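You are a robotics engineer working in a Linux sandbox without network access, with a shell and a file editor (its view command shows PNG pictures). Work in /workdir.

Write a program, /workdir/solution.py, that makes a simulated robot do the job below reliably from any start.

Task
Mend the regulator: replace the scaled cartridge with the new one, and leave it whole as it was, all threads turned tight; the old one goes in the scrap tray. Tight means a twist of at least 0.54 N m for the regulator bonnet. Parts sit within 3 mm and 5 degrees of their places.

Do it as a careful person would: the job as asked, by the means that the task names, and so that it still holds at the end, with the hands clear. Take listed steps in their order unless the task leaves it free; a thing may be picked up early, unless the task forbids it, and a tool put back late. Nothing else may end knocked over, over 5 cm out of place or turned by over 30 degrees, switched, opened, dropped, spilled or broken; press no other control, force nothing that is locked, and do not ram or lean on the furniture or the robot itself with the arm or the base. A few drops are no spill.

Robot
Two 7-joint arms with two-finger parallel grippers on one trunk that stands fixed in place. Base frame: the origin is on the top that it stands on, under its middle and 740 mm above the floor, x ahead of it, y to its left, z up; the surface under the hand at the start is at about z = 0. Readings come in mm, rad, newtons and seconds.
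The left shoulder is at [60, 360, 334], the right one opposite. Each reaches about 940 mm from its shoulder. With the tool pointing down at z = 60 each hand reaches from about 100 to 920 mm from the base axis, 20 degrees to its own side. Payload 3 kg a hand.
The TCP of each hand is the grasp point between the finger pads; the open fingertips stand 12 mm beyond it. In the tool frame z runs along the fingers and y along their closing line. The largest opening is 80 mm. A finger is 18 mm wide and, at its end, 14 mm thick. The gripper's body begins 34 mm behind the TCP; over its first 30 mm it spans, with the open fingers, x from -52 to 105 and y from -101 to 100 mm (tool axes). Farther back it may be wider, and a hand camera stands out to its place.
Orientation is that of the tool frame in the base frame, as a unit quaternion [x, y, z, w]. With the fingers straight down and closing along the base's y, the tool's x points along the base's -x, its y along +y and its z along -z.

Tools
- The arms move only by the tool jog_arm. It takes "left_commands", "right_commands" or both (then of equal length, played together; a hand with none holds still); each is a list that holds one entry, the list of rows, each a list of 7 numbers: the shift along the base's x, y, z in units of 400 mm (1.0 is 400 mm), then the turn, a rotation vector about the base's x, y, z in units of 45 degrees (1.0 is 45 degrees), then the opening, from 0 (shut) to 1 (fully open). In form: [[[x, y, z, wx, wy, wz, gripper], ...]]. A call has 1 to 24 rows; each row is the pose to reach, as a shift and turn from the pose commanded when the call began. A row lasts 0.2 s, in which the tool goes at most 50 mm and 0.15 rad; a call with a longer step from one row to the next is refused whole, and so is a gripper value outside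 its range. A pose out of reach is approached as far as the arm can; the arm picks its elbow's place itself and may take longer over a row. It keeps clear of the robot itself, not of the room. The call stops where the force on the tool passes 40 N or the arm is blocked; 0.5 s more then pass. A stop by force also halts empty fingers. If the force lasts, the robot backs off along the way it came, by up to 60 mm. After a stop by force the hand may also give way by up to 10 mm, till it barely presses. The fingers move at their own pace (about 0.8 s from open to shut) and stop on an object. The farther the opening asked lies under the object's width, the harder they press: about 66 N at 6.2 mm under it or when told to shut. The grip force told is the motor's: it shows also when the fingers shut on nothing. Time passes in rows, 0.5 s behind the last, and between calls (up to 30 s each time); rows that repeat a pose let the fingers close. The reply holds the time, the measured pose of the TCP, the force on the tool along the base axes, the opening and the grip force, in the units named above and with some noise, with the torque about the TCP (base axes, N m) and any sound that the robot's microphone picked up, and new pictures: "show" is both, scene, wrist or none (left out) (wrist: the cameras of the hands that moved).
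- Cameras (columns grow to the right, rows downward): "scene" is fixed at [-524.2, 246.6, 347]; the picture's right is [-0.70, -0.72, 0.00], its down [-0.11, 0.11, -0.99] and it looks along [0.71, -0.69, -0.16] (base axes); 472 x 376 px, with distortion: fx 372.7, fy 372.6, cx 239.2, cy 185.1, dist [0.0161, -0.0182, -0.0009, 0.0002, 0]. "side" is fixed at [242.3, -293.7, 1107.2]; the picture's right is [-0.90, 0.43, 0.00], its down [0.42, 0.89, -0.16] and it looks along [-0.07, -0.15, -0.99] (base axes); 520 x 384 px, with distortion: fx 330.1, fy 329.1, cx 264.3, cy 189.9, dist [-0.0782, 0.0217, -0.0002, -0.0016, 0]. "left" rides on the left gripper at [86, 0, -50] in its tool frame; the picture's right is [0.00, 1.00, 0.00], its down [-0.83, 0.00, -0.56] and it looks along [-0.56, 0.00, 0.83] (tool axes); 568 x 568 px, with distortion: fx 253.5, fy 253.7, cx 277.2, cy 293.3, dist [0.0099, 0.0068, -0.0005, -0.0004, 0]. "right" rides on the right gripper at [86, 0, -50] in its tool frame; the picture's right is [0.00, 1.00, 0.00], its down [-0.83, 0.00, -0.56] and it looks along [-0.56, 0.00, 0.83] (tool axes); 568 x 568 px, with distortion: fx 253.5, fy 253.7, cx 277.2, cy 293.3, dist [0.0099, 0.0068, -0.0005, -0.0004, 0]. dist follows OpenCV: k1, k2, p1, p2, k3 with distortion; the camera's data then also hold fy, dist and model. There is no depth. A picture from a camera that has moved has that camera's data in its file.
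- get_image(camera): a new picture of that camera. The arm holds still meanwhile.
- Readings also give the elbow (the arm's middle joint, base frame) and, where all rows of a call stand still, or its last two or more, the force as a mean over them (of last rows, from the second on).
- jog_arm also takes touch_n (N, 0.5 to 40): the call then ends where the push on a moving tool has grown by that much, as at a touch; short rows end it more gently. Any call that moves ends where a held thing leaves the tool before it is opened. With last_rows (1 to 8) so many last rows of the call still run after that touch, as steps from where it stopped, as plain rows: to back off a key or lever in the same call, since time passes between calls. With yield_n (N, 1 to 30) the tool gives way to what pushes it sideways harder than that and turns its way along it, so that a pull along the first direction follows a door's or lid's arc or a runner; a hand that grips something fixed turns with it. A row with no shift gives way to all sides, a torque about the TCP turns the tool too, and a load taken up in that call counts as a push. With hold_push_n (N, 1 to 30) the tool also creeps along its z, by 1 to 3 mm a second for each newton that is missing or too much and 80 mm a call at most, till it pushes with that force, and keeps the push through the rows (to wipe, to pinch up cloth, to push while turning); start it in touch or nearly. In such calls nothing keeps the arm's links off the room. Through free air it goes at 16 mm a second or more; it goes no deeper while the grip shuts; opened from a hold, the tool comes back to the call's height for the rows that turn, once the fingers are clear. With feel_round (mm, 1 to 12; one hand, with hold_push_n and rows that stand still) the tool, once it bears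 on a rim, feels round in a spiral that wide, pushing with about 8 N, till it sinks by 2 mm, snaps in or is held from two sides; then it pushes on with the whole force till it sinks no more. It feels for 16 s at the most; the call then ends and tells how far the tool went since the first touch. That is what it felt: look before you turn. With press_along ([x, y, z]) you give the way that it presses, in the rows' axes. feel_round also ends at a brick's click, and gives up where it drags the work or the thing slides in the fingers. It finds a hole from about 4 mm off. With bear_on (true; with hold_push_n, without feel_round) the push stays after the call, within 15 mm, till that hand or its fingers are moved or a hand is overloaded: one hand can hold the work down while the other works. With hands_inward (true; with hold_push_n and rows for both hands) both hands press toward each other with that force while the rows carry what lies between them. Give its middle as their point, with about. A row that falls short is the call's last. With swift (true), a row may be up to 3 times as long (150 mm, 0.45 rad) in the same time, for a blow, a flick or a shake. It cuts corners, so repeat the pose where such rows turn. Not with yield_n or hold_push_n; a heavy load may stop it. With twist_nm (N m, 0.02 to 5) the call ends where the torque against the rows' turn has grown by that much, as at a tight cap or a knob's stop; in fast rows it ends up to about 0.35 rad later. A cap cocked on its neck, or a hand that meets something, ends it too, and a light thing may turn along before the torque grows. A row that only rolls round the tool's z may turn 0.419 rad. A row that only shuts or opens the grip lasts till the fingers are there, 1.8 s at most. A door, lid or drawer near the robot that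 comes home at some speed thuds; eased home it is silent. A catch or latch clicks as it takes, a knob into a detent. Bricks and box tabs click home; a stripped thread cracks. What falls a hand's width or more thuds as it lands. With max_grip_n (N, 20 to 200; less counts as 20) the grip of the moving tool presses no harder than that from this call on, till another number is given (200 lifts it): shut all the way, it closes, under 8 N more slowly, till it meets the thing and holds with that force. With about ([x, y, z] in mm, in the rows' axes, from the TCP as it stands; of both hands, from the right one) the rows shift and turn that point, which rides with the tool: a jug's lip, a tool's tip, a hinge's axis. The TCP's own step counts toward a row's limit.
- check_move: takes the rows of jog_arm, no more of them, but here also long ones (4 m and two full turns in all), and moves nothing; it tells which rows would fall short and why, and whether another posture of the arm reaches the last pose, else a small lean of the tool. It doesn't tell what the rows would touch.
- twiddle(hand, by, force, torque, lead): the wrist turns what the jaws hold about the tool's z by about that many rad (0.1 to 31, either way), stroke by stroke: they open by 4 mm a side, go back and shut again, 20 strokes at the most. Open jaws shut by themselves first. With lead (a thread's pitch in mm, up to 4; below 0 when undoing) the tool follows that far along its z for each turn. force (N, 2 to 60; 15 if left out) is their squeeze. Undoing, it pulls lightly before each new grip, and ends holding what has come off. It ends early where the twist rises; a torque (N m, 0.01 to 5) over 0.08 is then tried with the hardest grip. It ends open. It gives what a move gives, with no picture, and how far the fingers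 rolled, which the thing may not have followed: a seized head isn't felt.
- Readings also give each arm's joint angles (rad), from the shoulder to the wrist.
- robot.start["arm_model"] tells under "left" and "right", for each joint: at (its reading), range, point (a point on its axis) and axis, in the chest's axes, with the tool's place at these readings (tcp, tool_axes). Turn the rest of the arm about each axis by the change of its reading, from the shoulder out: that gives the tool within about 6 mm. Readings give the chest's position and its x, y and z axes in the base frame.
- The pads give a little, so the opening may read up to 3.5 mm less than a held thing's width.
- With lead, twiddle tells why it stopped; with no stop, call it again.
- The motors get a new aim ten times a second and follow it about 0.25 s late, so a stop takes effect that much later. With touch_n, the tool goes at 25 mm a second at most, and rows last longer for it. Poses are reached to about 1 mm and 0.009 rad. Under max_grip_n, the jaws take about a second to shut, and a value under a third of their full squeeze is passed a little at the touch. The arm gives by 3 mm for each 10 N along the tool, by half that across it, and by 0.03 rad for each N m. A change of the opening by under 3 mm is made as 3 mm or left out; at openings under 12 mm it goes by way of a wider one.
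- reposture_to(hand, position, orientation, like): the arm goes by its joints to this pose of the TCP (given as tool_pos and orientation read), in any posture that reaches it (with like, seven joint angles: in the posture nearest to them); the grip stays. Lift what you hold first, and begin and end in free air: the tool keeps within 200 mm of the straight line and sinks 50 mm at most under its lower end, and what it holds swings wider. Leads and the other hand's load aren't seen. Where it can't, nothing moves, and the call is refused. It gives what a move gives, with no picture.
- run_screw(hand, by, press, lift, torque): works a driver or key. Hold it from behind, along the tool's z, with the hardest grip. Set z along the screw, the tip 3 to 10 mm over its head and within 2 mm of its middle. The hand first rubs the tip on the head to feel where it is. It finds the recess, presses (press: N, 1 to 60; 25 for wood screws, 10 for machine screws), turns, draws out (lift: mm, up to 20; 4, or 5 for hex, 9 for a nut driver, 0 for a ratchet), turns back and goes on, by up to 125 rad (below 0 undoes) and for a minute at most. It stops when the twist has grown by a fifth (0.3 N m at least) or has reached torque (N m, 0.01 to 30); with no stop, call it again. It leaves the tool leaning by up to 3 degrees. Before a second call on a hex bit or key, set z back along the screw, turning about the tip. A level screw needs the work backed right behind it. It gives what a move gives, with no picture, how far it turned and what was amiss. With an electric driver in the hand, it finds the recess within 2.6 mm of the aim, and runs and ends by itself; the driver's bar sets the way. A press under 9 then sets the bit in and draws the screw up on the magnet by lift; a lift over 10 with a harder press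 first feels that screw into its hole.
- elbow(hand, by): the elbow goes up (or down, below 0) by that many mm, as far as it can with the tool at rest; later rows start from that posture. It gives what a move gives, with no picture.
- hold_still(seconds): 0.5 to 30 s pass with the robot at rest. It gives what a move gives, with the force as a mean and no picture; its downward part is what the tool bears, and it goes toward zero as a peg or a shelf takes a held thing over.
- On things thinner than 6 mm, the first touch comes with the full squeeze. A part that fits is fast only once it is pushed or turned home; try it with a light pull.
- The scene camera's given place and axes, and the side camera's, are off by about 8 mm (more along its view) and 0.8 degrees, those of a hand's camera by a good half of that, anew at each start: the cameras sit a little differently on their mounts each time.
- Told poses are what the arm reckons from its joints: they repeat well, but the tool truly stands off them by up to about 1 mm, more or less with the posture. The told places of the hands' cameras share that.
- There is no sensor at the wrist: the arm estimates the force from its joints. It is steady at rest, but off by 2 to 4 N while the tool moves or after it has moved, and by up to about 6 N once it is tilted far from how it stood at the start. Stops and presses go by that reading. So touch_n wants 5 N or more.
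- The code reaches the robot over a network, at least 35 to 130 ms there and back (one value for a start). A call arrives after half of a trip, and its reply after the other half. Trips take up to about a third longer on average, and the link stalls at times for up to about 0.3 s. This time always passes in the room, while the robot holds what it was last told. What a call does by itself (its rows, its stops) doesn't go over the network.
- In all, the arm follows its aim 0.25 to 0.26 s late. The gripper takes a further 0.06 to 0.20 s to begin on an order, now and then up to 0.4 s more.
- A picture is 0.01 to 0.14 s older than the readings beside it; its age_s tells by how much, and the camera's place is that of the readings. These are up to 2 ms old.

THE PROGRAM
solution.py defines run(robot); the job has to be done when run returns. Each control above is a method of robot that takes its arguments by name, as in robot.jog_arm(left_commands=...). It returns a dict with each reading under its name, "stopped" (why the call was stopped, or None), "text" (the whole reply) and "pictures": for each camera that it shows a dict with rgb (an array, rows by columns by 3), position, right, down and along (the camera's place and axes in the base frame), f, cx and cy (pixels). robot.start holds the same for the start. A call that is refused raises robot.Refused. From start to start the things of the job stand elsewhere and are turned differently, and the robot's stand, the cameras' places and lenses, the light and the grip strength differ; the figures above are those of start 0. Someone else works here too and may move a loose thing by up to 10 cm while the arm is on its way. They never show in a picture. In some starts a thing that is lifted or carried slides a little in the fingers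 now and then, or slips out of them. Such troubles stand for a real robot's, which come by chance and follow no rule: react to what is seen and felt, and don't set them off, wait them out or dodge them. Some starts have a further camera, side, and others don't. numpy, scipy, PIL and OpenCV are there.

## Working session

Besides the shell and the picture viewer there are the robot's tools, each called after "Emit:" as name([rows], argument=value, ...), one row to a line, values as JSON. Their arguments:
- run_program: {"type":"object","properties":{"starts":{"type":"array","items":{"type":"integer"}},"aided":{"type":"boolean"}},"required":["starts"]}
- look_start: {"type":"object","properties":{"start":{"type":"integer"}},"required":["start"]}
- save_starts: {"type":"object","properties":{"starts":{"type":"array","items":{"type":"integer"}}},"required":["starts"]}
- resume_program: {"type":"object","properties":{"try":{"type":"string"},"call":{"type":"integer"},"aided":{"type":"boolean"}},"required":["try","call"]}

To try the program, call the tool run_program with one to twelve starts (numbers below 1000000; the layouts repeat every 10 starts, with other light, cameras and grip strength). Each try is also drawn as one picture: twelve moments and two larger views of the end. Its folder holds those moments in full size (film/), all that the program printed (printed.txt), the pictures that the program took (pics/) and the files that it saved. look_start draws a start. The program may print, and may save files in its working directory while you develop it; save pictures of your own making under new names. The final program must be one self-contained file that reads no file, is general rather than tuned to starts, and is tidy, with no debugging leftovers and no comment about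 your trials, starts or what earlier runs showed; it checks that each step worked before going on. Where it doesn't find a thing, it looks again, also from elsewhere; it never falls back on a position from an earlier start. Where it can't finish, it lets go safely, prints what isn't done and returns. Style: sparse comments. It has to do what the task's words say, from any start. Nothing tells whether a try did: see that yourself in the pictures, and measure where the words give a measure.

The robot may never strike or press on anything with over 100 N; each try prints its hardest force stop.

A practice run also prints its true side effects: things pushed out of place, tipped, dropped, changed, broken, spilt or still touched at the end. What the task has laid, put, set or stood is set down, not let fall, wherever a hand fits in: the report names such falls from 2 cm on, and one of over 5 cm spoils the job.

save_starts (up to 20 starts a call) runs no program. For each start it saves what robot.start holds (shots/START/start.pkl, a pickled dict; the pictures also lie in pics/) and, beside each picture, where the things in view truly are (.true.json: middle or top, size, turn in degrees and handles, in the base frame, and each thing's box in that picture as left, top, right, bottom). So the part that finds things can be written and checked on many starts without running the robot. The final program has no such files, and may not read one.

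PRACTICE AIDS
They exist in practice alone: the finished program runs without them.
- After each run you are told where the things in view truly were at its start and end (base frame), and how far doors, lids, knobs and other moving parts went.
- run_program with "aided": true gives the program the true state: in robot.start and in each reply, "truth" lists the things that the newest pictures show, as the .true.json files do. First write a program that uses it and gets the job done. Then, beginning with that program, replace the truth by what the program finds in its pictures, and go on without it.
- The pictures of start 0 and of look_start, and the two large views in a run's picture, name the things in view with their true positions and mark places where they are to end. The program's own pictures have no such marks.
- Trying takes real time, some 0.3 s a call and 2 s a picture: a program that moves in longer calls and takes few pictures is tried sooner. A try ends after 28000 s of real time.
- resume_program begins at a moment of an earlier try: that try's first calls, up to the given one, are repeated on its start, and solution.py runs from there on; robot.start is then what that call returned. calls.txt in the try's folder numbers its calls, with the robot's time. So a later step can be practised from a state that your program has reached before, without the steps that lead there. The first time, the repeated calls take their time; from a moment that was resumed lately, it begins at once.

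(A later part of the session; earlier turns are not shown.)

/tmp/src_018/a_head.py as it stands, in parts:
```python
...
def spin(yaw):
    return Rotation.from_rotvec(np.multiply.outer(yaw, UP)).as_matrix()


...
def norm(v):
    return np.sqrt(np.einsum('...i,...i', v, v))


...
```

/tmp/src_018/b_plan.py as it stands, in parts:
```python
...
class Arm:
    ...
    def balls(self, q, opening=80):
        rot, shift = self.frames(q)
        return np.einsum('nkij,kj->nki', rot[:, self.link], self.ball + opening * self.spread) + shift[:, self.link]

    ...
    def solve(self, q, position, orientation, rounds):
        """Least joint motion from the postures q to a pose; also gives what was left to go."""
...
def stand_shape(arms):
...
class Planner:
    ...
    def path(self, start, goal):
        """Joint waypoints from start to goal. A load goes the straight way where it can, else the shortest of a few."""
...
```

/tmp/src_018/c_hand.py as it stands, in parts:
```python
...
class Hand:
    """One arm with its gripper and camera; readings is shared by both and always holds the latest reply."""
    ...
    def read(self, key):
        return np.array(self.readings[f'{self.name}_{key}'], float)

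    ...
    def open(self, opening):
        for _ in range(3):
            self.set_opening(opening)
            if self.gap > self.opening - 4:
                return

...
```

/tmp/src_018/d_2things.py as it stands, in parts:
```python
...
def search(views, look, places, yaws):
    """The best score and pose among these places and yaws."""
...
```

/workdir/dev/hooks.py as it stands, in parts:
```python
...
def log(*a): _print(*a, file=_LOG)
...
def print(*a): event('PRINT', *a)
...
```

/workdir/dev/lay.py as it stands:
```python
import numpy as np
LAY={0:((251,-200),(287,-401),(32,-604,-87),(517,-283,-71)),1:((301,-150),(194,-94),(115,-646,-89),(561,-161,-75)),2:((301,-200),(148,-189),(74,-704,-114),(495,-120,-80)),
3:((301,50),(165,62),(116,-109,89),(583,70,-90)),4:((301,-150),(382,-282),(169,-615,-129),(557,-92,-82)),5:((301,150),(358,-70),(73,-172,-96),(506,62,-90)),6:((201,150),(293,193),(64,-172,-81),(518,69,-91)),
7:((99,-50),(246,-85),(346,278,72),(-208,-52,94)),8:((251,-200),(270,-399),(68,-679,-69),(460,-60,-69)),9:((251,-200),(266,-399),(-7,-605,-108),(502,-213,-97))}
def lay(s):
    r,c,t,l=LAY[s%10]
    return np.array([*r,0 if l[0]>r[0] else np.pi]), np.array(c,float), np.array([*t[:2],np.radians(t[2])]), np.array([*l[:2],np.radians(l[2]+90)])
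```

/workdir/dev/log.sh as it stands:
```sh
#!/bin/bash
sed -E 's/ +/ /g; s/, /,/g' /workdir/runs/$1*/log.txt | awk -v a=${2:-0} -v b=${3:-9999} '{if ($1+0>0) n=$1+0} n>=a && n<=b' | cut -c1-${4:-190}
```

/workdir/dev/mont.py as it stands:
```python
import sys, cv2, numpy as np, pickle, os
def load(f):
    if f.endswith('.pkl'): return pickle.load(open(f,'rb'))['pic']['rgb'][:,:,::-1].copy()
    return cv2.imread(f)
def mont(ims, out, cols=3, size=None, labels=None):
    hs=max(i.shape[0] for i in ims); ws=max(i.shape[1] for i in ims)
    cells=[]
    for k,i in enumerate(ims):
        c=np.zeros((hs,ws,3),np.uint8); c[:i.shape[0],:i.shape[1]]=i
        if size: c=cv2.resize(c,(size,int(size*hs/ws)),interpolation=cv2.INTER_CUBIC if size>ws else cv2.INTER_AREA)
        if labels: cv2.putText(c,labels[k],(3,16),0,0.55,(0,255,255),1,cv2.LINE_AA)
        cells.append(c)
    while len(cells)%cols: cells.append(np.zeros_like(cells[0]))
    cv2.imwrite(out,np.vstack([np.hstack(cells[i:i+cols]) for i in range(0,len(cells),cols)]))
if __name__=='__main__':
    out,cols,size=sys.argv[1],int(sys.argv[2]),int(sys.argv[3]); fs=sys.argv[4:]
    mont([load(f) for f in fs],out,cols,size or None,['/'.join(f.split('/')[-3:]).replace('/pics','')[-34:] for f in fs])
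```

```bash
cd /workdir; dev/log.sh 018_start112 443 460 330 | grep -v find_part; echo; dev/log.sh 018_start125 373 392 260 | grep -v find_part
```

```text
443 screw_on>fit>recall>_jf>find PIC p50 
!! 443 FIND bonnet [ 234. -271. 21.] -0.2 true [233.0,-273.0,22.0] 103 n 443 rel [-68. -72. 22.]
 # station l [ 230.56 -306.05 32.88] yaw 4.25 lean 0.40 sweep 0.0 room -51
 # station r [ 230.56 -306.05 32.88] yaw 0.00 lean 0.40 sweep 0.0 room -inf
 # station l [ 230.56 -306.05 32.88] yaw 1.10 lean -0.40 sweep 0.0 room -51
 # station r [ 230.56 -306.05 32.88] yaw 0.00 lean -0.40 sweep 0.0 room -inf
 # station l [ 230.77 -305.63 33.05] yaw 4.25 lean 0.30 sweep 0.0 room -31
 # station r [ 230.77 -305.63 33.05] yaw 0.00 lean 0.30 sweep 0.0 room -inf
 # station l [ 230.77 -305.63 33.05] yaw 1.10 lean -0.30 sweep 0.0 room -31
 # station r [ 230.77 -305.63 33.05] yaw 0.00 lean -0.30 sweep 0.0 room -inf
 # station l [ 230.99 -305.19 33.18] yaw 1.10 lean -0.20 sweep 0.0 room -10
 # station r [ 230.99 -305.19 33.18] yaw 0.00 lean -0.20 sweep 0.0 room -inf
 # station l [ 230.99 -305.19 33.18] yaw 4.25 lean 0.20 sweep 0.0 room -10
 # station r [ 230.99 -305.19 33.18] yaw 0.00 lean 0.20 sweep 0.0 room -inf
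 # station l [ 230.35 -306.46 32.66] yaw 1.10 lean -0.50 sweep 0.0 room -70
 # station r [ 230.35 -306.46 32.66] yaw 0.00 lean -0.50 sweep 0.0 room -inf
 # station l [ 230.35 -306.46 32.66] yaw 4.25 lean 0.50 sweep 0.0 room -70
 # station r [ 230.35 -306.46 32.66] yaw 0.00 lean 0.50 sweep 0.0 room -inf
 # station l [ 231.22 -304.74 33.25] yaw 1.10 lean -0.10 sweep 0.0 room 11
444 fit>fetch>lift>pick>approach>open l t1093 cpu10.1 [270.5,688.0,440.6] y-85.9 F [-0.2,-1.5,0.8] T 0.01 g 70.1 
445 pick>approach>visit>retire>travel>_hs r t1095 [283.9,-512.6,439.5] y125.9 F [0.9,2.7,-0.5] T -0.1 g 49.9 dev 0.01 
446 pick>approach>visit>retire>travel>_hs r t1097 [270.7,-688.5,440.0] y156.5 F [0.8,1.7,-0.7] T -0.13 g 49.9 dev 0.00 
447 lift>pick>approach>visit>travel>_hs l t1105 cpu5.8 [17.6,719.7,646.4] y-67.7 F [0.2,-2.1,-0.8] T -0.09 g 70.1 dev 0.05 
448 lift>pick>approach>visit>travel>_hs l t1108 [-147.5,495.0,828.0] y-35.2 F [-0.3,-1.9,-1.2] T -0.2 g 70.1 dev 0.03 
449 lift>pick>approach>visit>travel>_hs l t1110 [-22.1,204.3,918.9] y4.6 F [-0.6,-1.3,-1.7] T -0.16 g 70.1 dev 0.04 
450 lift>pick>approach>visit>travel>_hs l t1112 [312.2,139.6,879.1] y41.1 F [-0.2,-0.7,-0.8] T 0.07 g 70.1 dev 0.09 
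451 lift>pick>approach>visit>travel>_hs l t1114 [273.4,-29.6,822.5] y49.1 F [0.7,0.2,-1.2] T 0.0 g 70.1 dev 0.01 
452 lift>pick>approach>visit>travel>_hs l t1116 [245.9,-187.0,683.6] y54.3 F [0.1,-0.7,-2.0] T 0.04 g 70.1 dev 0.01 
453 lift>pick>approach>visit>travel>_hs l t1118 [228.0,-290.7,470.2] y56.9 F [0.1,-2.3,0.9] T 0.08 g 70.1 dev 0.01 
454 lift>pick>approach>visit>travel>_hs l t1119 [221.1,-301.7,213.9] y59.0 F [-1.2,-1.4,1.0] T 0.05 g 70.1 dev 0.02 
455 lift>pick>approach>visit>travel>_hs l t1120 [231.1,-304.2,215.4] y63.2 F [-1.8,-2.8,0.5] T 0.05 g 70.1 dev 0.03 
456 screw_on>fit>fetch>lift>pick>approach PIC p51 
 # trace [ 235.19 -261.09 1.63] 0.22
!! 457 >pick>approach>descend>go ["left hand out of reach,approached as far as the arm can: row 4 (row 4: the arm would meet the robot's body; short by 13.0 mm and 0.017 rad)"]
457 lift>pick>approach>descend>go l t1126 [236.9,-308.6,112.3] y69.5 F [0.5,-2.7,1.4] T 0.17 g 70.1 
!! 458 >pick>approach>descend>go ["left hand out of reach,approached as far as the arm can: row 1 (row 1: the arm would meet the robot's body; short by 12.0 mm and 0.0 rad)"]
458 lift>pick>approach>descend>go l t1126 [236.9,-308.6,112.4] y69.5 F [0.7,-2.8,1.3] T 0.15 g 70.1 
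!! 459 >pick>approach>descend>go ["left hand out of reach,approached as far as the arm can: row 1 (row 1: the arm would meet the robot's body; short by 12.0 mm and 0.0 rad)"]
459 lift>pick>approach>descend>go l t1127 [236.9,-308.6,112.4] y69.5 F [0.7,-2.8,1.3] T 0.17 g 70.1 
!! 459 TROUBLE the left hand did not reach its aim
460 recover>_jr>rise>go l t1128 [236.8,-308.2,216.2] y69.4 F [-1.0,-1.6,1.5] T 0.05 g 70.1 
 # station l [ 236.94 -311.63 32.39] yaw 0.00 lean -0.60 sweep 0.0 room -inf
 # station r [ 236.94 -311.63 32.39] yaw 0.00 lean -0.60 sweep 0.0 room -inf
 # station l [ 236.94 -311.63 32.39] yaw 0.00 lean 0.60 sweep 0.0 room -inf
 # station r [ 236.94 -311.63 32.39] yaw 0.00 lean 0.60 sweep 0.0 room -inf
 # station l [ 237.08 -311.22 32.66] yaw 4.37 lean 0.50 sweep 0.0 room -57
 # station r [ 237.08 -311.22 32.66] yaw 0.00 lean 0.50 sweep 0.0 room -inf
 # station l [ 237.08 -311.22 32.66] yaw 1.23 lean -0.50 sweep 0.0 room -57
 # station r [ 237.08 -311.22 32.66] yaw 0.00 lean -0.50 sweep 0.0 room -inf
 # station l [ 237.23 -310.79 32.88] yaw 1.23 lean -0.40 sweep 0.0 room -43
 # station r [ 237.23 -310.79 32.88] yaw 0.00 lean -0.40 sweep 0.0 room -inf
 # station l [ 237.23 -310.79 32.88] yaw 4.37 lean 0.40 sweep 0.0 room -43
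 # station r [ 237.23 -310.79 32.88] yaw 0.00 lean 0.40 sweep 0.0 room -inf
 # station l [ 236.8 -312.01 32.09] yaw 0.00 lean 0.70 sweep 0.0 room -inf
 # station r [ 236.8 -312.01 32.09] yaw 0.00 lean 0.70 sweep 0.0 room -inf
 # station l [ 237.39 -310.34 33.05] yaw 4.37 lean 0.30 sweep 0.0 room -25
 # station r [ 237.39 -310.34 33.05] yaw 0.00 lean 0.30 sweep 0.0 room -inf
 # station l [ 237.39 -310.34 33.05] yaw 1.23 lean -0.30 sweep 0.0 room -25
 # station r [ 237.39 -310.34 33.05] yaw 0.00 lean -0.30 sweep 0.0 room -inf
 # station l [ 237.56 -309.88 33.18] yaw 1.23 lean -0.20 sweep 0.0 room -7
 # station r [ 237.56 -309.88 33.18] yaw 0.00 lean -0.20 sweep 0.0 room -inf
 # station l [ 237.56 -309.88 33.18] yaw 4.37 lean 0.20 sweep 0.0 room -7
 # station r [ 237.56 -309.88 33.18] yaw 0.00 lean 0.20 sweep 0.0 room -inf
 # station r [ 236.02 -211.74 39.97] yaw 0.00 lean -0.50 sweep 0.0 room -inf
 # station l [ 236.02 -211.74 39.97] yaw 5.89 lean -0.50 sweep 0.0 room 25
 # station r [ 236.02 -211.74 39.97] yaw 0.79 lean -0.50 sweep 0.0 room -11421
 # station l [ 236.02 -211.74 39.97] yaw 0.79 lean -0.50 sweep 0.0 room -25
 # station r [ 236.02 -211.74 38.98] yaw 3.93 lean 0.25 sweep 0.0 room -27359
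 # station l [ 236.02 -211.74 38.98] yaw 3.93 lean 0.25 sweep 0.0 room 4
 # station r [ 236.02 -211.74 39.97] yaw 3.93 lean 0.50 sweep 0.0 room -9424
 # station l [ 236.02 -211.74 39.97] yaw 3.93 lean 0.50 sweep 0.0 room -25
 # station r [ 236.02 -211.74 38.98] yaw 0.00 lean -0.25 sweep 0.0 room -inf
 # station l [ 236.02 -211.74 38.98] yaw 5.89 lean -0.25 sweep 0.0 room 13
 # station r [ 236.02 -211.74 38.98] yaw 0.79 lean -0.25 sweep 0.0 room -57360
 # station l [ 236.02 -211.74 38.98] yaw 0.79 lean -0.25 sweep 0.0 room 7
 # station r [ 255.92 -227.69 39.97] yaw 2.75 lean 0.50 sweep 0.0 room -825
 # station l [ 255.92 -227.69 39.97] yaw 2.75 lean 0.50 sweep 0.0 room 6
 # station r [ 236.02 -211.74 39.97] yaw 0.00 lean 0.50 sweep 0.0 room -inf
 # station l [ 236.02 -211.74 39.97] yaw 2.75 lean 0.50 sweep 0.0 room 3
 # station r [ 236.02 -211.74 38.98] yaw 0.00 lean -0.25 sweep 0.0 room -inf
 # station l [ 236.02 -211.74 38.98] yaw 0.00 lean -0.25 sweep 0.0 room 10
 # station r [ 236.02 -211.74 40.04] yaw 0.00 lean 0.75 sweep 0.0 room -inf
 # station l [ 236.02 -211.74 40.04] yaw 2.75 lean 0.75 sweep 0.0 room 16
 # station r [ 255.92 -227.69 39.97] yaw 5.89 lean -0.50 sweep 0.0 room 2
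 # station l [ 255.92 -227.69 39.97] yaw 5.89 lean -0.50 sweep 0.0 room 6
 # station r [ 236.02 -211.74 38.98] yaw 0.00 lean -0.25 sweep 0.0 room -inf
 # station l [ 236.02 -211.74 38.98] yaw 0.39 lean -0.25 sweep 0.0 room 10
 # station l [ 236.94 -311.63 32.39] yaw 0.00 lean -0.60 sweep 0.0 room -inf
 # station r [ 236.94 -311.63 32.39] yaw 0.00 lean -0.60 sweep 0.0 room -inf
 # station l [ 236.94 -311.63 32.39] yaw 0.00 lean 0.60 sweep 0.0 room -inf
 # station r [ 236.94 -311.63 32.39] yaw 0.00 lean 0.60 sweep 0.0 room -inf
 # station l [ 237.08 -311.22 32.66] yaw 4.37 lean 0.50 sweep 0.0 room -51
 # station r [ 237.08 -311.22 32.66] yaw 0.00 lean 0.50 sweep 0.0 room -inf
 # station l [ 237.08 -311.22 32.66] yaw 1.23 lean -0.50 sweep 0.0 room -51
 # station r [ 237.08 -311.22 32.66] yaw 0.00 lean -0.50 sweep 0.0 room -inf
 # station l [ 237.88 -308.54 32.19] yaw 1.63 lean 0.10 sweep 0.0 room 5

373 screw_on>fit>recall>_jf>find PIC p44 
!! 373 FIND bonnet [ 85. -75. 21.] -0.2 true [86.0,-76.0,22.0] 103 n 373 rel [-214. -227. 22.]
 # station r [ 40.14 -120.45 38.98] yaw 0.00 lean -0.25 sweep 0.0 room -inf
 # station l [ 40.14 -120.45 38.98] yaw 2.36 lean -0.25 sweep 0.0 room 8
374 screw_on>fit>fetch>lift>nudge l t930 cpu5.7 [270.9,688.1,440.1] y-136.5 F [1.2,1.1,0.0] T -0.07 g 0.0 
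375 lift>nudge>visit>retire>travel>_hs r t932 [271.7,-253.0,466.4] y115.7 F [1.0,0.2,0.4] T -0.01 g 0.0 dev 0.01 
376 lift>nudge>visit>retire>travel>_hs r t934 [442.3,-438.0,439.5] y134.2 F [0.5,1.1,1.7] T -0.06 g 0.0 dev 0.01 
377 fetch>lift>nudge>visit>travel>_hs l t936 [405.3,516.0,451.1] y-147.9 F [1.7,0.5,0.0] T 0.02 g 0.0 dev 0.00 
378 fetch>lift>nudge>visit>travel>_hs l t938 [445.4,301.2,357.1] y-166.3 F [1.5,-0.2,1.6] T 0.25 g 0.0 dev 0.01 
379 fetch>lift>nudge>visit>travel>_hs l t940 [344.6,125.2,220.6] y166.5 F [1.6,0.2,0.4] T 0.22 g 0.0 dev 0.15 
380 fetch>lift>nudge>visit>travel>_hs l t942 [214.6,-4.8,137.6] y144.1 F [2.1,1.2,0.5] T 0.18 g 0.0 dev 0.01 
!! 380 ch>lift>nudge>visit>travel>_hs REFUSED it found no way there; nothing moved
 left [0.297,0.382,0.976,2.302,-0.508,1.299,-2.035] [0.106,0.718,1.529,2.266,-0.591,1.11,-1.904]
381 travel>_hs>go l t944 [154.1,-46.4,140.9] y139.6 F [1.6,0.3,0.0] T 0.16 g 0.0 
382 travel>_hs>go l t946 [94.5,-86.3,165.2] y136.9 F [1.6,2.5,-0.2] T 0.09 g 0.0 
!! 383 travel>_hs>go ['left hand out of reach,approached as far as the arm can: row 3 (row 3: the arm would meet the other arm; short by 21.0 mm and 0.052 rad)']
383 travel>_hs>go l t947 [54.2,-111.5,201.6] y135.3 F [1.8,2.1,0.4] T 0.12 g 0.0 
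!! 384 travel>_hs>go ['left hand out of reach,approached as far as the arm can: row 1 (row 1: the arm would meet the other arm; short by 20.0 mm and 0.052 rad)']
384 travel>_hs>go l t948 [54.3,-111.5,201.6] y135.3 F [1.7,2.1,0.5] T 0.12 g 0.0 
!! 385 travel>_hs>go ['left hand out of reach,approached as far as the arm can: row 1 (row 1: the arm would meet the other arm; short by 20.0 mm and 0.052 rad)']
385 travel>_hs>go l t949 [54.3,-111.5,201.6] y135.3 F [1.7,2.1,0.4] T 0.11 g 0.0 
!! 385 TROUBLE the left hand did not reach its aim
!! 386 recover>_jr>rise>go ['left hand out of reach,approached as far as the arm can: row 1 (row 1: the arm would meet the other arm; short by 12.0 mm and 0.0 rad)']
386 recover>_jr>rise>go l t950 [54.4,-111.5,202.5] y135.3 F [2.3,2.0,0.4] T 0.14 g 0.0 
!! 387 recover>_jr>rise>go ['left hand out of reach,approached as far as the arm can: row 1 (row 1: the arm would meet the other arm; short by 12.0 mm and 0.0 rad)']
387 recover>_jr>rise>go l t951 [54.4,-111.6,202.5] y135.3 F [2.3,2.0,0.5] T 0.14 g 0.0 
!! 388 recover>_jr>rise>go ['left hand out of reach,approached as far as the arm can: row 1 (row 1: the arm would meet the other arm; short by 12.0 mm and 0.0 rad)']
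388 recover>_jr>rise>go l t952 [54.4,-111.6,202.5] y135.3 F [2.3,2.0,0.4] T 0.14 g 0.0 
!! 388 TROUBLE the left hand did not reach its aim
389 recover>_jr>rise>travel>_hs l t953 [99.9,-72.2,192.0] y94.2 F [1.4,0.9,-0.1] T 0.03 g 0.0 dev 0.01 
390 recover>_jr>rise>travel>_hs l t954 [185.3,-63.7,198.7] y61.8 F [1.0,1.4,0.7] T -0.01 g 0.0 dev 0.03 
391 recover>_jr>rise>travel>_hs l t956 [304.1,-55.4,214.6] y41.7 F [0.3,0.7,-0.2] T -0.02 g 0.0 dev 0.08 
 # station r [ 40.14 -120.45 38.98] yaw 0.00 lean -0.25 sweep 0.0 room -inf
 # station l [ 40.14 -120.45 38.98] yaw 2.36 lean -0.25 sweep 0.0 room 8
392 screw_on>fit>fetch>lift>nudge l t961 cpu4.2 [304.0,-55.5,214.6] y41.8 F [0.4,0.8,-0.1] T -0.01 g 0.0 
```

```bash
cd /workdir; grep '^!!' runs/018_start115/log.txt | grep -v 'heard\|slipped out' | cut -c4-150 | head -40; grep -n 'passed its limit' runs/018_start115/log.txt | head -3
```

```text
70 et_off>park>set_down>feel stopped in row 10 (right hand): the force on the tool passed its limit at 40 N (the readings are from after the stop);
81 INJECT spring [257.6 154.  214.4]
107 FIND spring [114. 149.  12.] 0.0 true [120.0, 152.0, 13.0] 90 n 107 rel [-181.    3.   13.]
118 INJECT old cartridge [300.8 150.2 139.9]
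170 INJECT new cartridge [356.5 -68.7 140.4]
172 MOVED new cartridge [365.0, -33.0, 21.0] [265. -24.  18.] 80
182 FIND new cartridge [264. -26.  18.] 0.2 true [265.0, -24.0, 18.0] 80 n 182 rel [ -37. -174.   18.]
194 tch>park>visit>travel>_hs stopped (right hand): the held thing left the tool; the commanded pose is now the measured one
194 TROUBLE the right arm was stopped on its way (stopped (right hand): the held thing left the tool; the commanded pose is now the measured one)
195 MOVED new cartridge [139.0, 269.0, 20.0] [136. 292.  18.] 80
206 FIND new cartridge [136. 291.  18.] 0.2 true [136.0, 292.0, 18.0] 80 n 206 rel [-164.  143.   18.]
217 fetch>lift>pick>_jr>go SLID new cartridge [10.85  0.27 24.73] [ 5.84  0.7  28.08] t 67
217 fetch>lift>pick>_jr>go stopped in row 2 (left hand): the force on the tool passed its limit at 50 N (the readings are from after the stop); the
217 TROUBLE the left hand was stopped on its way (stopped in row 2 (left hand): the force on the tool passed its limit at 50 N (the readings are fr
218 recover>_jr>go stopped in row 2 (left hand): the force on the tool passed its limit at 53 N (the readings are from after the stop); the command
218 TROUBLE the left hand was stopped on its way (stopped in row 2 (left hand): the force on the tool passed its limit at 53 N (the readings are fr
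219 recover>_jr>go SLID new cartridge [ 5.11  0.36 27.99] [ 1.53 -0.08 30.6 ] t 59
219 recover>_jr>go stopped in row 2 (left hand): the force on the tool passed its limit at 72 N (the readings are from after the stop); the command
219 TROUBLE the left hand was stopped on its way (stopped in row 2 (left hand): the force on the tool passed its limit at 72 N (the readings are fr
220 recover>_jr>go SLID new cartridge [ 1.53 -0.08 30.6 ] [-15.6    0.54  28.3 ] t 19
225 TROUBLE the left hand was stopped on its way (stopped in row 5 (left hand): the force on the tool changed by as much as was asked; the commande
230 TROUBLE the left hand was stopped on its way (stopped in row 5 (left hand): the force on the tool changed by as much as was asked; the commande
235 TROUBLE the left hand was stopped on its way (stopped in row 5 (left hand): the force on the tool changed by as much as was asked; the commande
240 TROUBLE the left hand was stopped on its way (stopped in row 5 (left hand): the force on the tool changed by as much as was asked; the commande
245 TROUBLE the left hand was stopped on its way (stopped in row 5 (left hand): the force on the tool changed by as much as was asked; the commande
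250 TROUBLE the left hand was stopped on its way (stopped in row 5 (left hand): the force on the tool changed by as much as was asked; the commande
254 ver>park>visit>travel>_hs SLID new cartridge [-17.19   0.35  27.98] [-20.12   0.48  29.04] t 16
256 TROUBLE the left hand was stopped on its way (stopped in row 5 (left hand): the force on the tool changed by as much as was asked; the commande
261 TROUBLE the left hand was stopped on its way (stopped in row 5 (left hand): the force on the tool changed by as much as was asked; the commande
266 TROUBLE the left hand was stopped on its way (stopped in row 5 (left hand): the force on the tool changed by as much as was asked; the commande
274 TROUBLE the left hand was stopped on its way (stopped in row 5 (left hand): the force on the tool changed by as much as was asked; the commande
283 TROUBLE the left hand was stopped on its way (stopped in row 5 (left hand): the force on the tool changed by as much as was asked; the commande
292 TROUBLE the left hand was stopped on its way (stopped in row 5 (left hand): the force on the tool changed by as much as was asked; the commande
299 TROUBLE the left hand was stopped on its way (stopped in row 5 (left hand): the force on the tool changed by as much as was asked; the commande
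PRINT Stopped, as the left hand was stopped on its way (stopped in row 5 (left hand): the force on the tool changed by as much as was asked; the co
END t790 calls 304 cpu 158
88:!! 70 et_off>park>set_down>feel stopped in row 10 (right hand): the force on the tool passed its limit at 40 N (the readings are from after the stop); the command
390:!! 217 fetch>lift>pick>_jr>go stopped in row 2 (left hand): the force on the tool passed its limit at 50 N (the readings are from after the stop); the commanded
392:!! 217 TROUBLE the left hand was stopped on its way (stopped in row 2 (left hand): the force on the tool passed its limit at 50 N (the readings are from after the stop); the commanded pose is now the measured one)
```

```bash
cd /workdir; dev/log.sh 018_start115 207 226 190 | grep -v 'find_part\|station.*-inf' | tail -42; ls runs/018_start115 | head -30; ls runs/018_start115/film
```

```text
207 fit>fetch>lift>pick>approach>open l t546 cpu32.2 [155.6,405.8,399.5] y-89.9 F [0.1,0.4,1.6] T 0.13 g 28.1 
208 lift>pick>approach>visit>travel>_hs l t548 [209.0,368.1,355.1] y-57.0 F [-0.7,1.5,0.7] T 0.24 g 28.1 dev 0.01 
209 lift>pick>approach>visit>travel>_hs l t550 [223.2,312.8,278.1] y-31.4 F [0.3,1.8,0.5] T 0.04 g 28.1 dev 0.01 
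210 lift>pick>approach>visit>travel>_hs l t551 [159.3,278.8,215.0] y-26.3 F [-0.2,2.1,0.4] T 0.13 g 28.1 dev 0.02 
211 fit_new>fit>fetch>lift>pick>approach PIC p22 
 # trace [151.17 277.48 5.61] 0.51
212 lift>pick>approach>descend>go l t558 [152.4,276.7,82.4] y-38.2 F [-0.4,3.0,0.4] T 0.17 g 28.1 
213 fit_new>fit>fetch>lift>pick>approach PIC p23 
 # trace [153.49 275.92 5.59] 0.43
214 lift>pick>approach>descend>go l t561 [154.6,274.9,64.9] y-39.7 F [0.4,1.8,0.2] T 0.24 g 28.1 
215 fetch>lift>pick>approach>feel l t564 [154.8,275.2,24.9] y-39.6 F [1.5,2.8,0.0] T 0.38 g 28.1 
216 fit_new>fit>fetch>lift>pick>grip l t565 [154.9,275.1,24.9] y-39.8 F [1.3,2.9,0.0] T 0.33 g 14.5 [tridge [11. 0. 25.] t80] 
!! 217 fetch>lift>pick>_jr>go SLID new cartridge [10.85 0.27 24.73] [ 5.84 0.7 28.08] t 67
!! 217 fetch>lift>pick>_jr>go stopped in row 2 (left hand): the force on the tool passed its limit at 50 N (the readings are from after the stop); the commanded
217 fetch>lift>pick>_jr>go l t566 [157.0,273.2,35.4] y-39.8 F [3.3,-0.7,-4.1] T -0.05 g 14.5 [tridge [ 6. 1. 28.] t67] STOP
!! 217 TROUBLE the left hand was stopped on its way (stopped in row 2 (left hand): the force on the tool passed its limit at 50 N (the readings are from after the stop); the commanded pose i
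!! 218 recover>_jr>go stopped in row 2 (left hand): the force on the tool passed its limit at 53 N (the readings are from after the stop); the commanded
218 recover>_jr>go l t568 [157.6,272.9,37.3] y-40.0 F [1.9,2.0,-3.9] T 0.08 g 14.5 [tridge [ 5. 0. 28.] t65] STOP
!! 218 TROUBLE the left hand was stopped on its way (stopped in row 2 (left hand): the force on the tool passed its limit at 53 N (the readings are from after the stop); the commanded pose i
!! 219 recover>_jr>go SLID new cartridge [ 5.11 0.36 27.99] [ 1.53 -0.08 30.6 ] t 59
!! 219 recover>_jr>go stopped in row 2 (left hand): the force on the tool passed its limit at 72 N (the readings are from after the stop); the commanded
219 recover>_jr>go l t569 [159.2,271.8,44.4] y-40.0 F [5.0,-1.7,-0.6] T 0.0 g 14.5 [tridge [ 2. -0. 31.] t59] STOP
!! 219 TROUBLE the left hand was stopped on its way (stopped in row 2 (left hand): the force on the tool passed its limit at 72 N (the readings are from after the stop); the commanded pose i
!! 220 recover>_jr>go SLID new cartridge [ 1.53 -0.08 30.6 ] [-15.6 0.54 28.3 ] t 19
220 recover>_jr>go l t570 [158.8,271.7,139.5] y-40.0 F [-0.5,1.8,-0.7] T -0.04 g 14.5 [tridge [-16. 1. 28.] t19] 
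221 recover>_jr>rise>go l t572 [158.8,271.3,214.4] y-40.1 F [0.2,1.9,-0.6] T 0.07 g 14.5 [tridge [-16. 0. 28.] t19] 
 # station l [400. 520. 22.5] yaw -2.35 lean -0.30 sweep 0.0 room 82
 # station l [400. 520. 22.5] yaw -11.77 lean 0.90 sweep 0.0 room 36
222 recover>park>visit>travel>_hs l t576 cpu2.0 [312.4,291.8,248.9] y0.1 F [-1.5,1.6,-0.3] T 0.11 g 14.5 dev 0.01 [tridge [-16. 0. 29.] t20] 
223 recover>park>visit>travel>_hs l t577 [399.7,520.4,214.6] y45.6 F [-2.2,-0.3,-0.7] T -0.04 g 14.5 dev 0.01 [tridge [-18. 0. 28.] t18] 
224 recover>park PIC p24 
225 recover>park>set_down>descend>go l t585 [399.8,519.9,61.3] y45.2 F [-0.7,-0.4,0.2] T -0.01 g 14.5 [tridge [-18. 1. 28.] t18] STOP
!! 225 TROUBLE the left hand was stopped on its way (stopped in row 5 (left hand): the force on the tool changed by as much as was asked; the commanded pose now lies on the row's line,as far
226 recover>_jr>go l t586 [399.3,519.4,139.8] y45.3 F [-0.7,0.2,-0.4] T -0.06 g 14.5 [tridge [-18. 0. 27.] t18] 
calls.txt
film
film.png
log.txt
p00.pkl
p01.pkl
p02.pkl
p03.pkl
p04.pkl
p05.pkl
p06.pkl
p07.pkl
p08.pkl
p09.pkl
p10.pkl
p11.pkl
p12.pkl
p13.pkl
p14.pkl
p15.pkl
p16.pkl
p17.pkl
p18.pkl
p19.pkl
p20.pkl
p21.pkl
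p22.pkl
p23.pkl
p24.pkl
p25.pkl
00_0s.png
01_49s.png
02_75s.png
03_114s.png
04_146s.png
05_189s.png
06_239s.png
07_304s.png
08_383s.png
09_503s.png
10_645s.png
11_790s.png
```

```bash
cd /workdir; python3 - <<'EOF'
import pickle,cv2,numpy as np
ims=[np.asarray(pickle.load(open(f'runs/018_start115/p{k}.pkl','rb'))['pic']['rgb'])[:,:,::-1] for k in (21,22,23)]
cv2.imwrite('view/o2.png',np.hstack(ims))
EOF
```

```text
(no output)
```

View /workdir/view/o2.png

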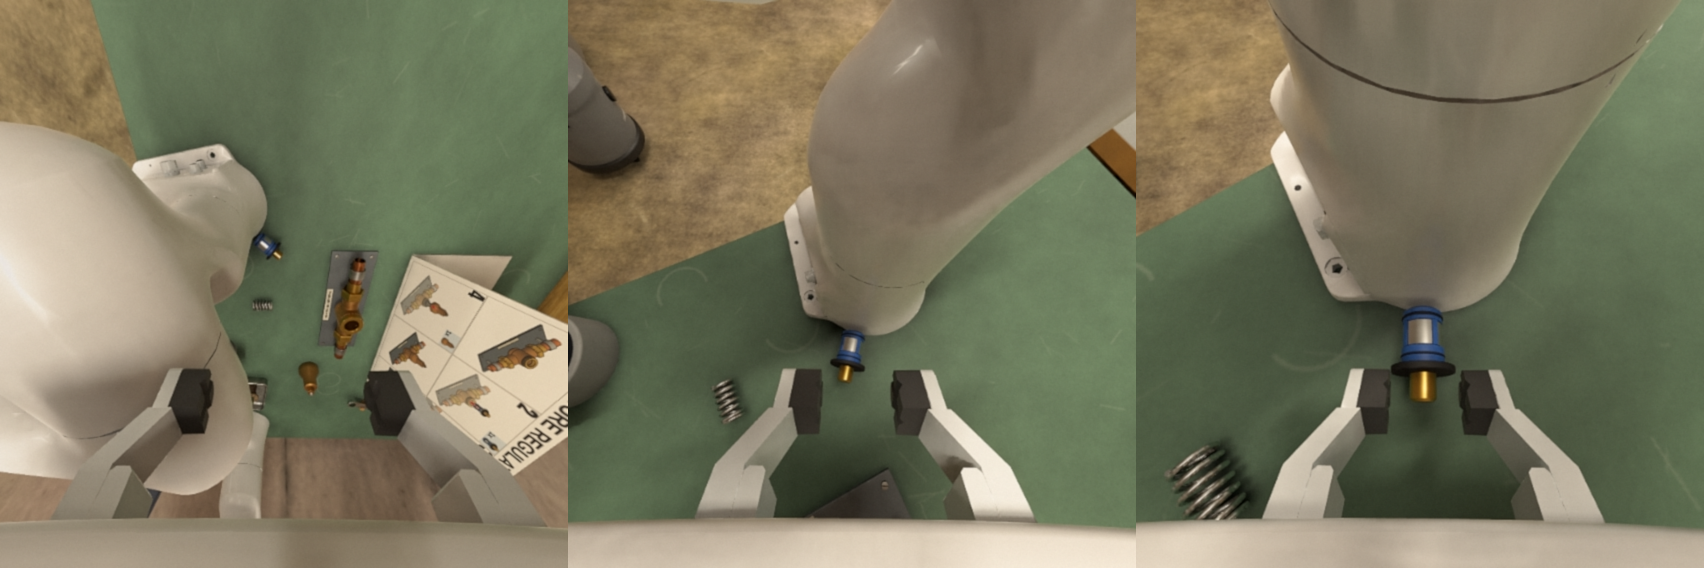

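```bash
cd /workdir; sed -n 457,459p runs/018_start112/calls.txt | cut -c1-300; grep -h 'would meet' runs/01[5678]*/log.txt | grep -o 'the arm would meet[^;]*' | sort | uniq -c; for d in runs/01[678]*; do grep -A1 'would meet' $d/log.txt | grep -v '^!!\|^--' | awk -v d=$d '{print d, $0}' | sed -E 's/ +/ /g; s/, /,/g' | cut -c6-125 | awk 'NR%3==1' | head -4; done
```

```text
457 1125.5 s jog_arm
458 1126.2 s jog_arm
459 1127.0 s jog_arm
     49 the arm would meet the other arm
     37 the arm would meet the robot's body
017_start109 218 fetch>lift>pick>approach>feel r t629 [-7.1,-78.5,49.1] y-126.2 F [0.1,3.8,1.2] T -0.05 g 62.6 
017_start110 195 lift>pick>approach>descend>go r t492 [160.4,-434.1,163.9] y-79.0 F [0.8,0.5,2.0] T 0.08 g 65.3 
018_start112 219 lift>pick>approach>descend>go l t544 [125.6,-207.0,103.3] y-163.1 F [-0.2,-1.6,1.2] T 0.03 g 51.5 
018_start112 457 lift>pick>approach>descend>go l t1126 [236.9,-308.6,112.3] y69.5 F [0.5,-2.7,1.4] T 0.17 g 70.1 
018_start112 465 lift>pick>approach>descend>go l t1164 [235.4,-305.1,118.8] y92.0 F [1.8,-0.8,1.9] T 0.14 g 70.1 
018_start112 474 lift>pick>approach>descend>go l t1190 [234.5,-308.3,115.6] y-110.4 F [0.7,-1.8,0.3] T 0.06 g 70.1 
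018_start116 345 fetch>lift>pick>approach>feel l t873 [201.3,-286.6,51.8] y66.9 F [1.6,0.1,2.2] T 0.11 g 59.8 
018_start125 383 travel>_hs>go l t947 [54.2,-111.5,201.6] y135.3 F [1.8,2.1,0.4] T 0.12 g 0.0 
018_start125 386 recover>_jr>rise>go l t950 [54.4,-111.5,202.5] y135.3 F [2.3,2.0,0.4] T 0.14 g 0.0 
018_start125 396 travel>_hs>go l t968 [66.0,-120.1,218.7] y123.0 F [2.4,2.2,-0.8] T 0.15 g 0.0 
018_start125 403 travel>_hs>go l t980 [61.0,-109.1,206.6] y134.3 F [2.7,2.2,-0.4] T 0.19 g 0.0 
```

```bash
cd /workdir; cat > /tmp/k1.py <<'EOF'
import sys; sys.path.insert(0,'/workdir/dev')
from data import *
import re
for d,n in (('017_start109',218),('017_start110',195),('018_start112',219),('018_start112',457),('018_start112',465),('018_start112',474),('018_start116',345)):
    L=open(f'runs/{d}/log.txt').read().split('\n')
    i=next(k for k,l in enumerate(L) if l.startswith(f'{n} '))
    pic=next(re.search(r'PIC (p\d+)',l).group(1) for l in L[i::-1] if 'PIC' in l)
    start=pickle.load(open(f'runs/{d}/p00.pkl','rb')); rec=pickle.load(open(f'runs/{d}/{pic}.pkl','rb'))
    R=dict(start); R.update(rec['read']); robot=types.SimpleNamespace(start=start)
    H={h:Hand(robot,h,R) for h in ('right','left')}; h=H[rec['cam']]; o=H['left' if h.name=='right' else 'right']
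    pos=np.array(eval(re.search(r'\[[^\]]*\]',L[i]).group(0))); yaw=np.radians(float(re.search(r' y(-?[\d.]+)',L[i]).group(1)))
    rot=spin(yaw-h.yaw)@h.rot; q=h.q
    for p in np.linspace(h.pos,pos,6): q,_=h.arm.solve(q,p,rot,8)
    B=h.arm.balls(q,h.gap)[0]; st=stand_shape([x.arm for x in H.values()])(B)-h.arm.radius
    ob=o.arm.balls(o.q)[0]; og=(norm(B[:,None]-ob)-o.arm.radius).min(1)-h.arm.radius
    a,b=h.arm.pairs; own=norm(B[a]-B[b])-h.arm.radius[a]-h.arm.radius[b]; own=np.where(h.arm.load[b],999,own)
    m=(h.arm.link>1)&~h.arm.load
    k=np.argmin(np.where(m,st,999)); k2=np.argmin(np.where(m,og,999)); k3=own.argmin()
    print(d,n,h.name,'stand %.0f'%st[k],h.arm.link[k],B[k].round(),h.arm.radius[k],'| other %.0f'%og[k2],h.arm.link[k2],'| own %.0f'%own[k3],h.arm.link[a[k3]],h.arm.link[b[k3]], L[i-1][-80:-30])
EOF
python3 /tmp/k1.py
```

```text
017_start109 218 right stand -0 7 [-38. -56.  49.] 12.0 | other 343 7 | own 48 1 5 ow 6 (row 6: the arm would meet the robot's body; 
017_start110 195 right stand 36 7 [ 121. -442.  164.] 12.0 | other 523 2 | own 22 1 7 w 2 (row 2: the arm would meet the robot's body; s
018_start112 219 left stand 39 7 [ 149. -285.  159.] 20.0 | other 29 7 | own 214 2 5 w 4 (row 4: the arm would meet the robot's body; s
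018_start112 457 left stand 40 7 [ 155. -295.  165.] 20.0 | other 27 7 | own 228 2 5 4 (row 4: the arm would meet the robot's body; sho
018_start112 465 left stand 35 7 [ 153. -314.  173.] 20.0 | other 16 7 | own 217 2 5 w 4 (row 4: the arm would meet the robot's body; s
018_start112 474 left stand 40 7 [ 152. -295.  169.] 20.0 | other 25 7 | own 229 2 5 w 4 (row 4: the arm would meet the robot's body; s
018_start116 345 left stand 38 7 [ 179. -339.  137.] 22.0 | other 34 7 | own 209 2 5 ow 6 (row 6: the arm would meet the robot's body; 
```

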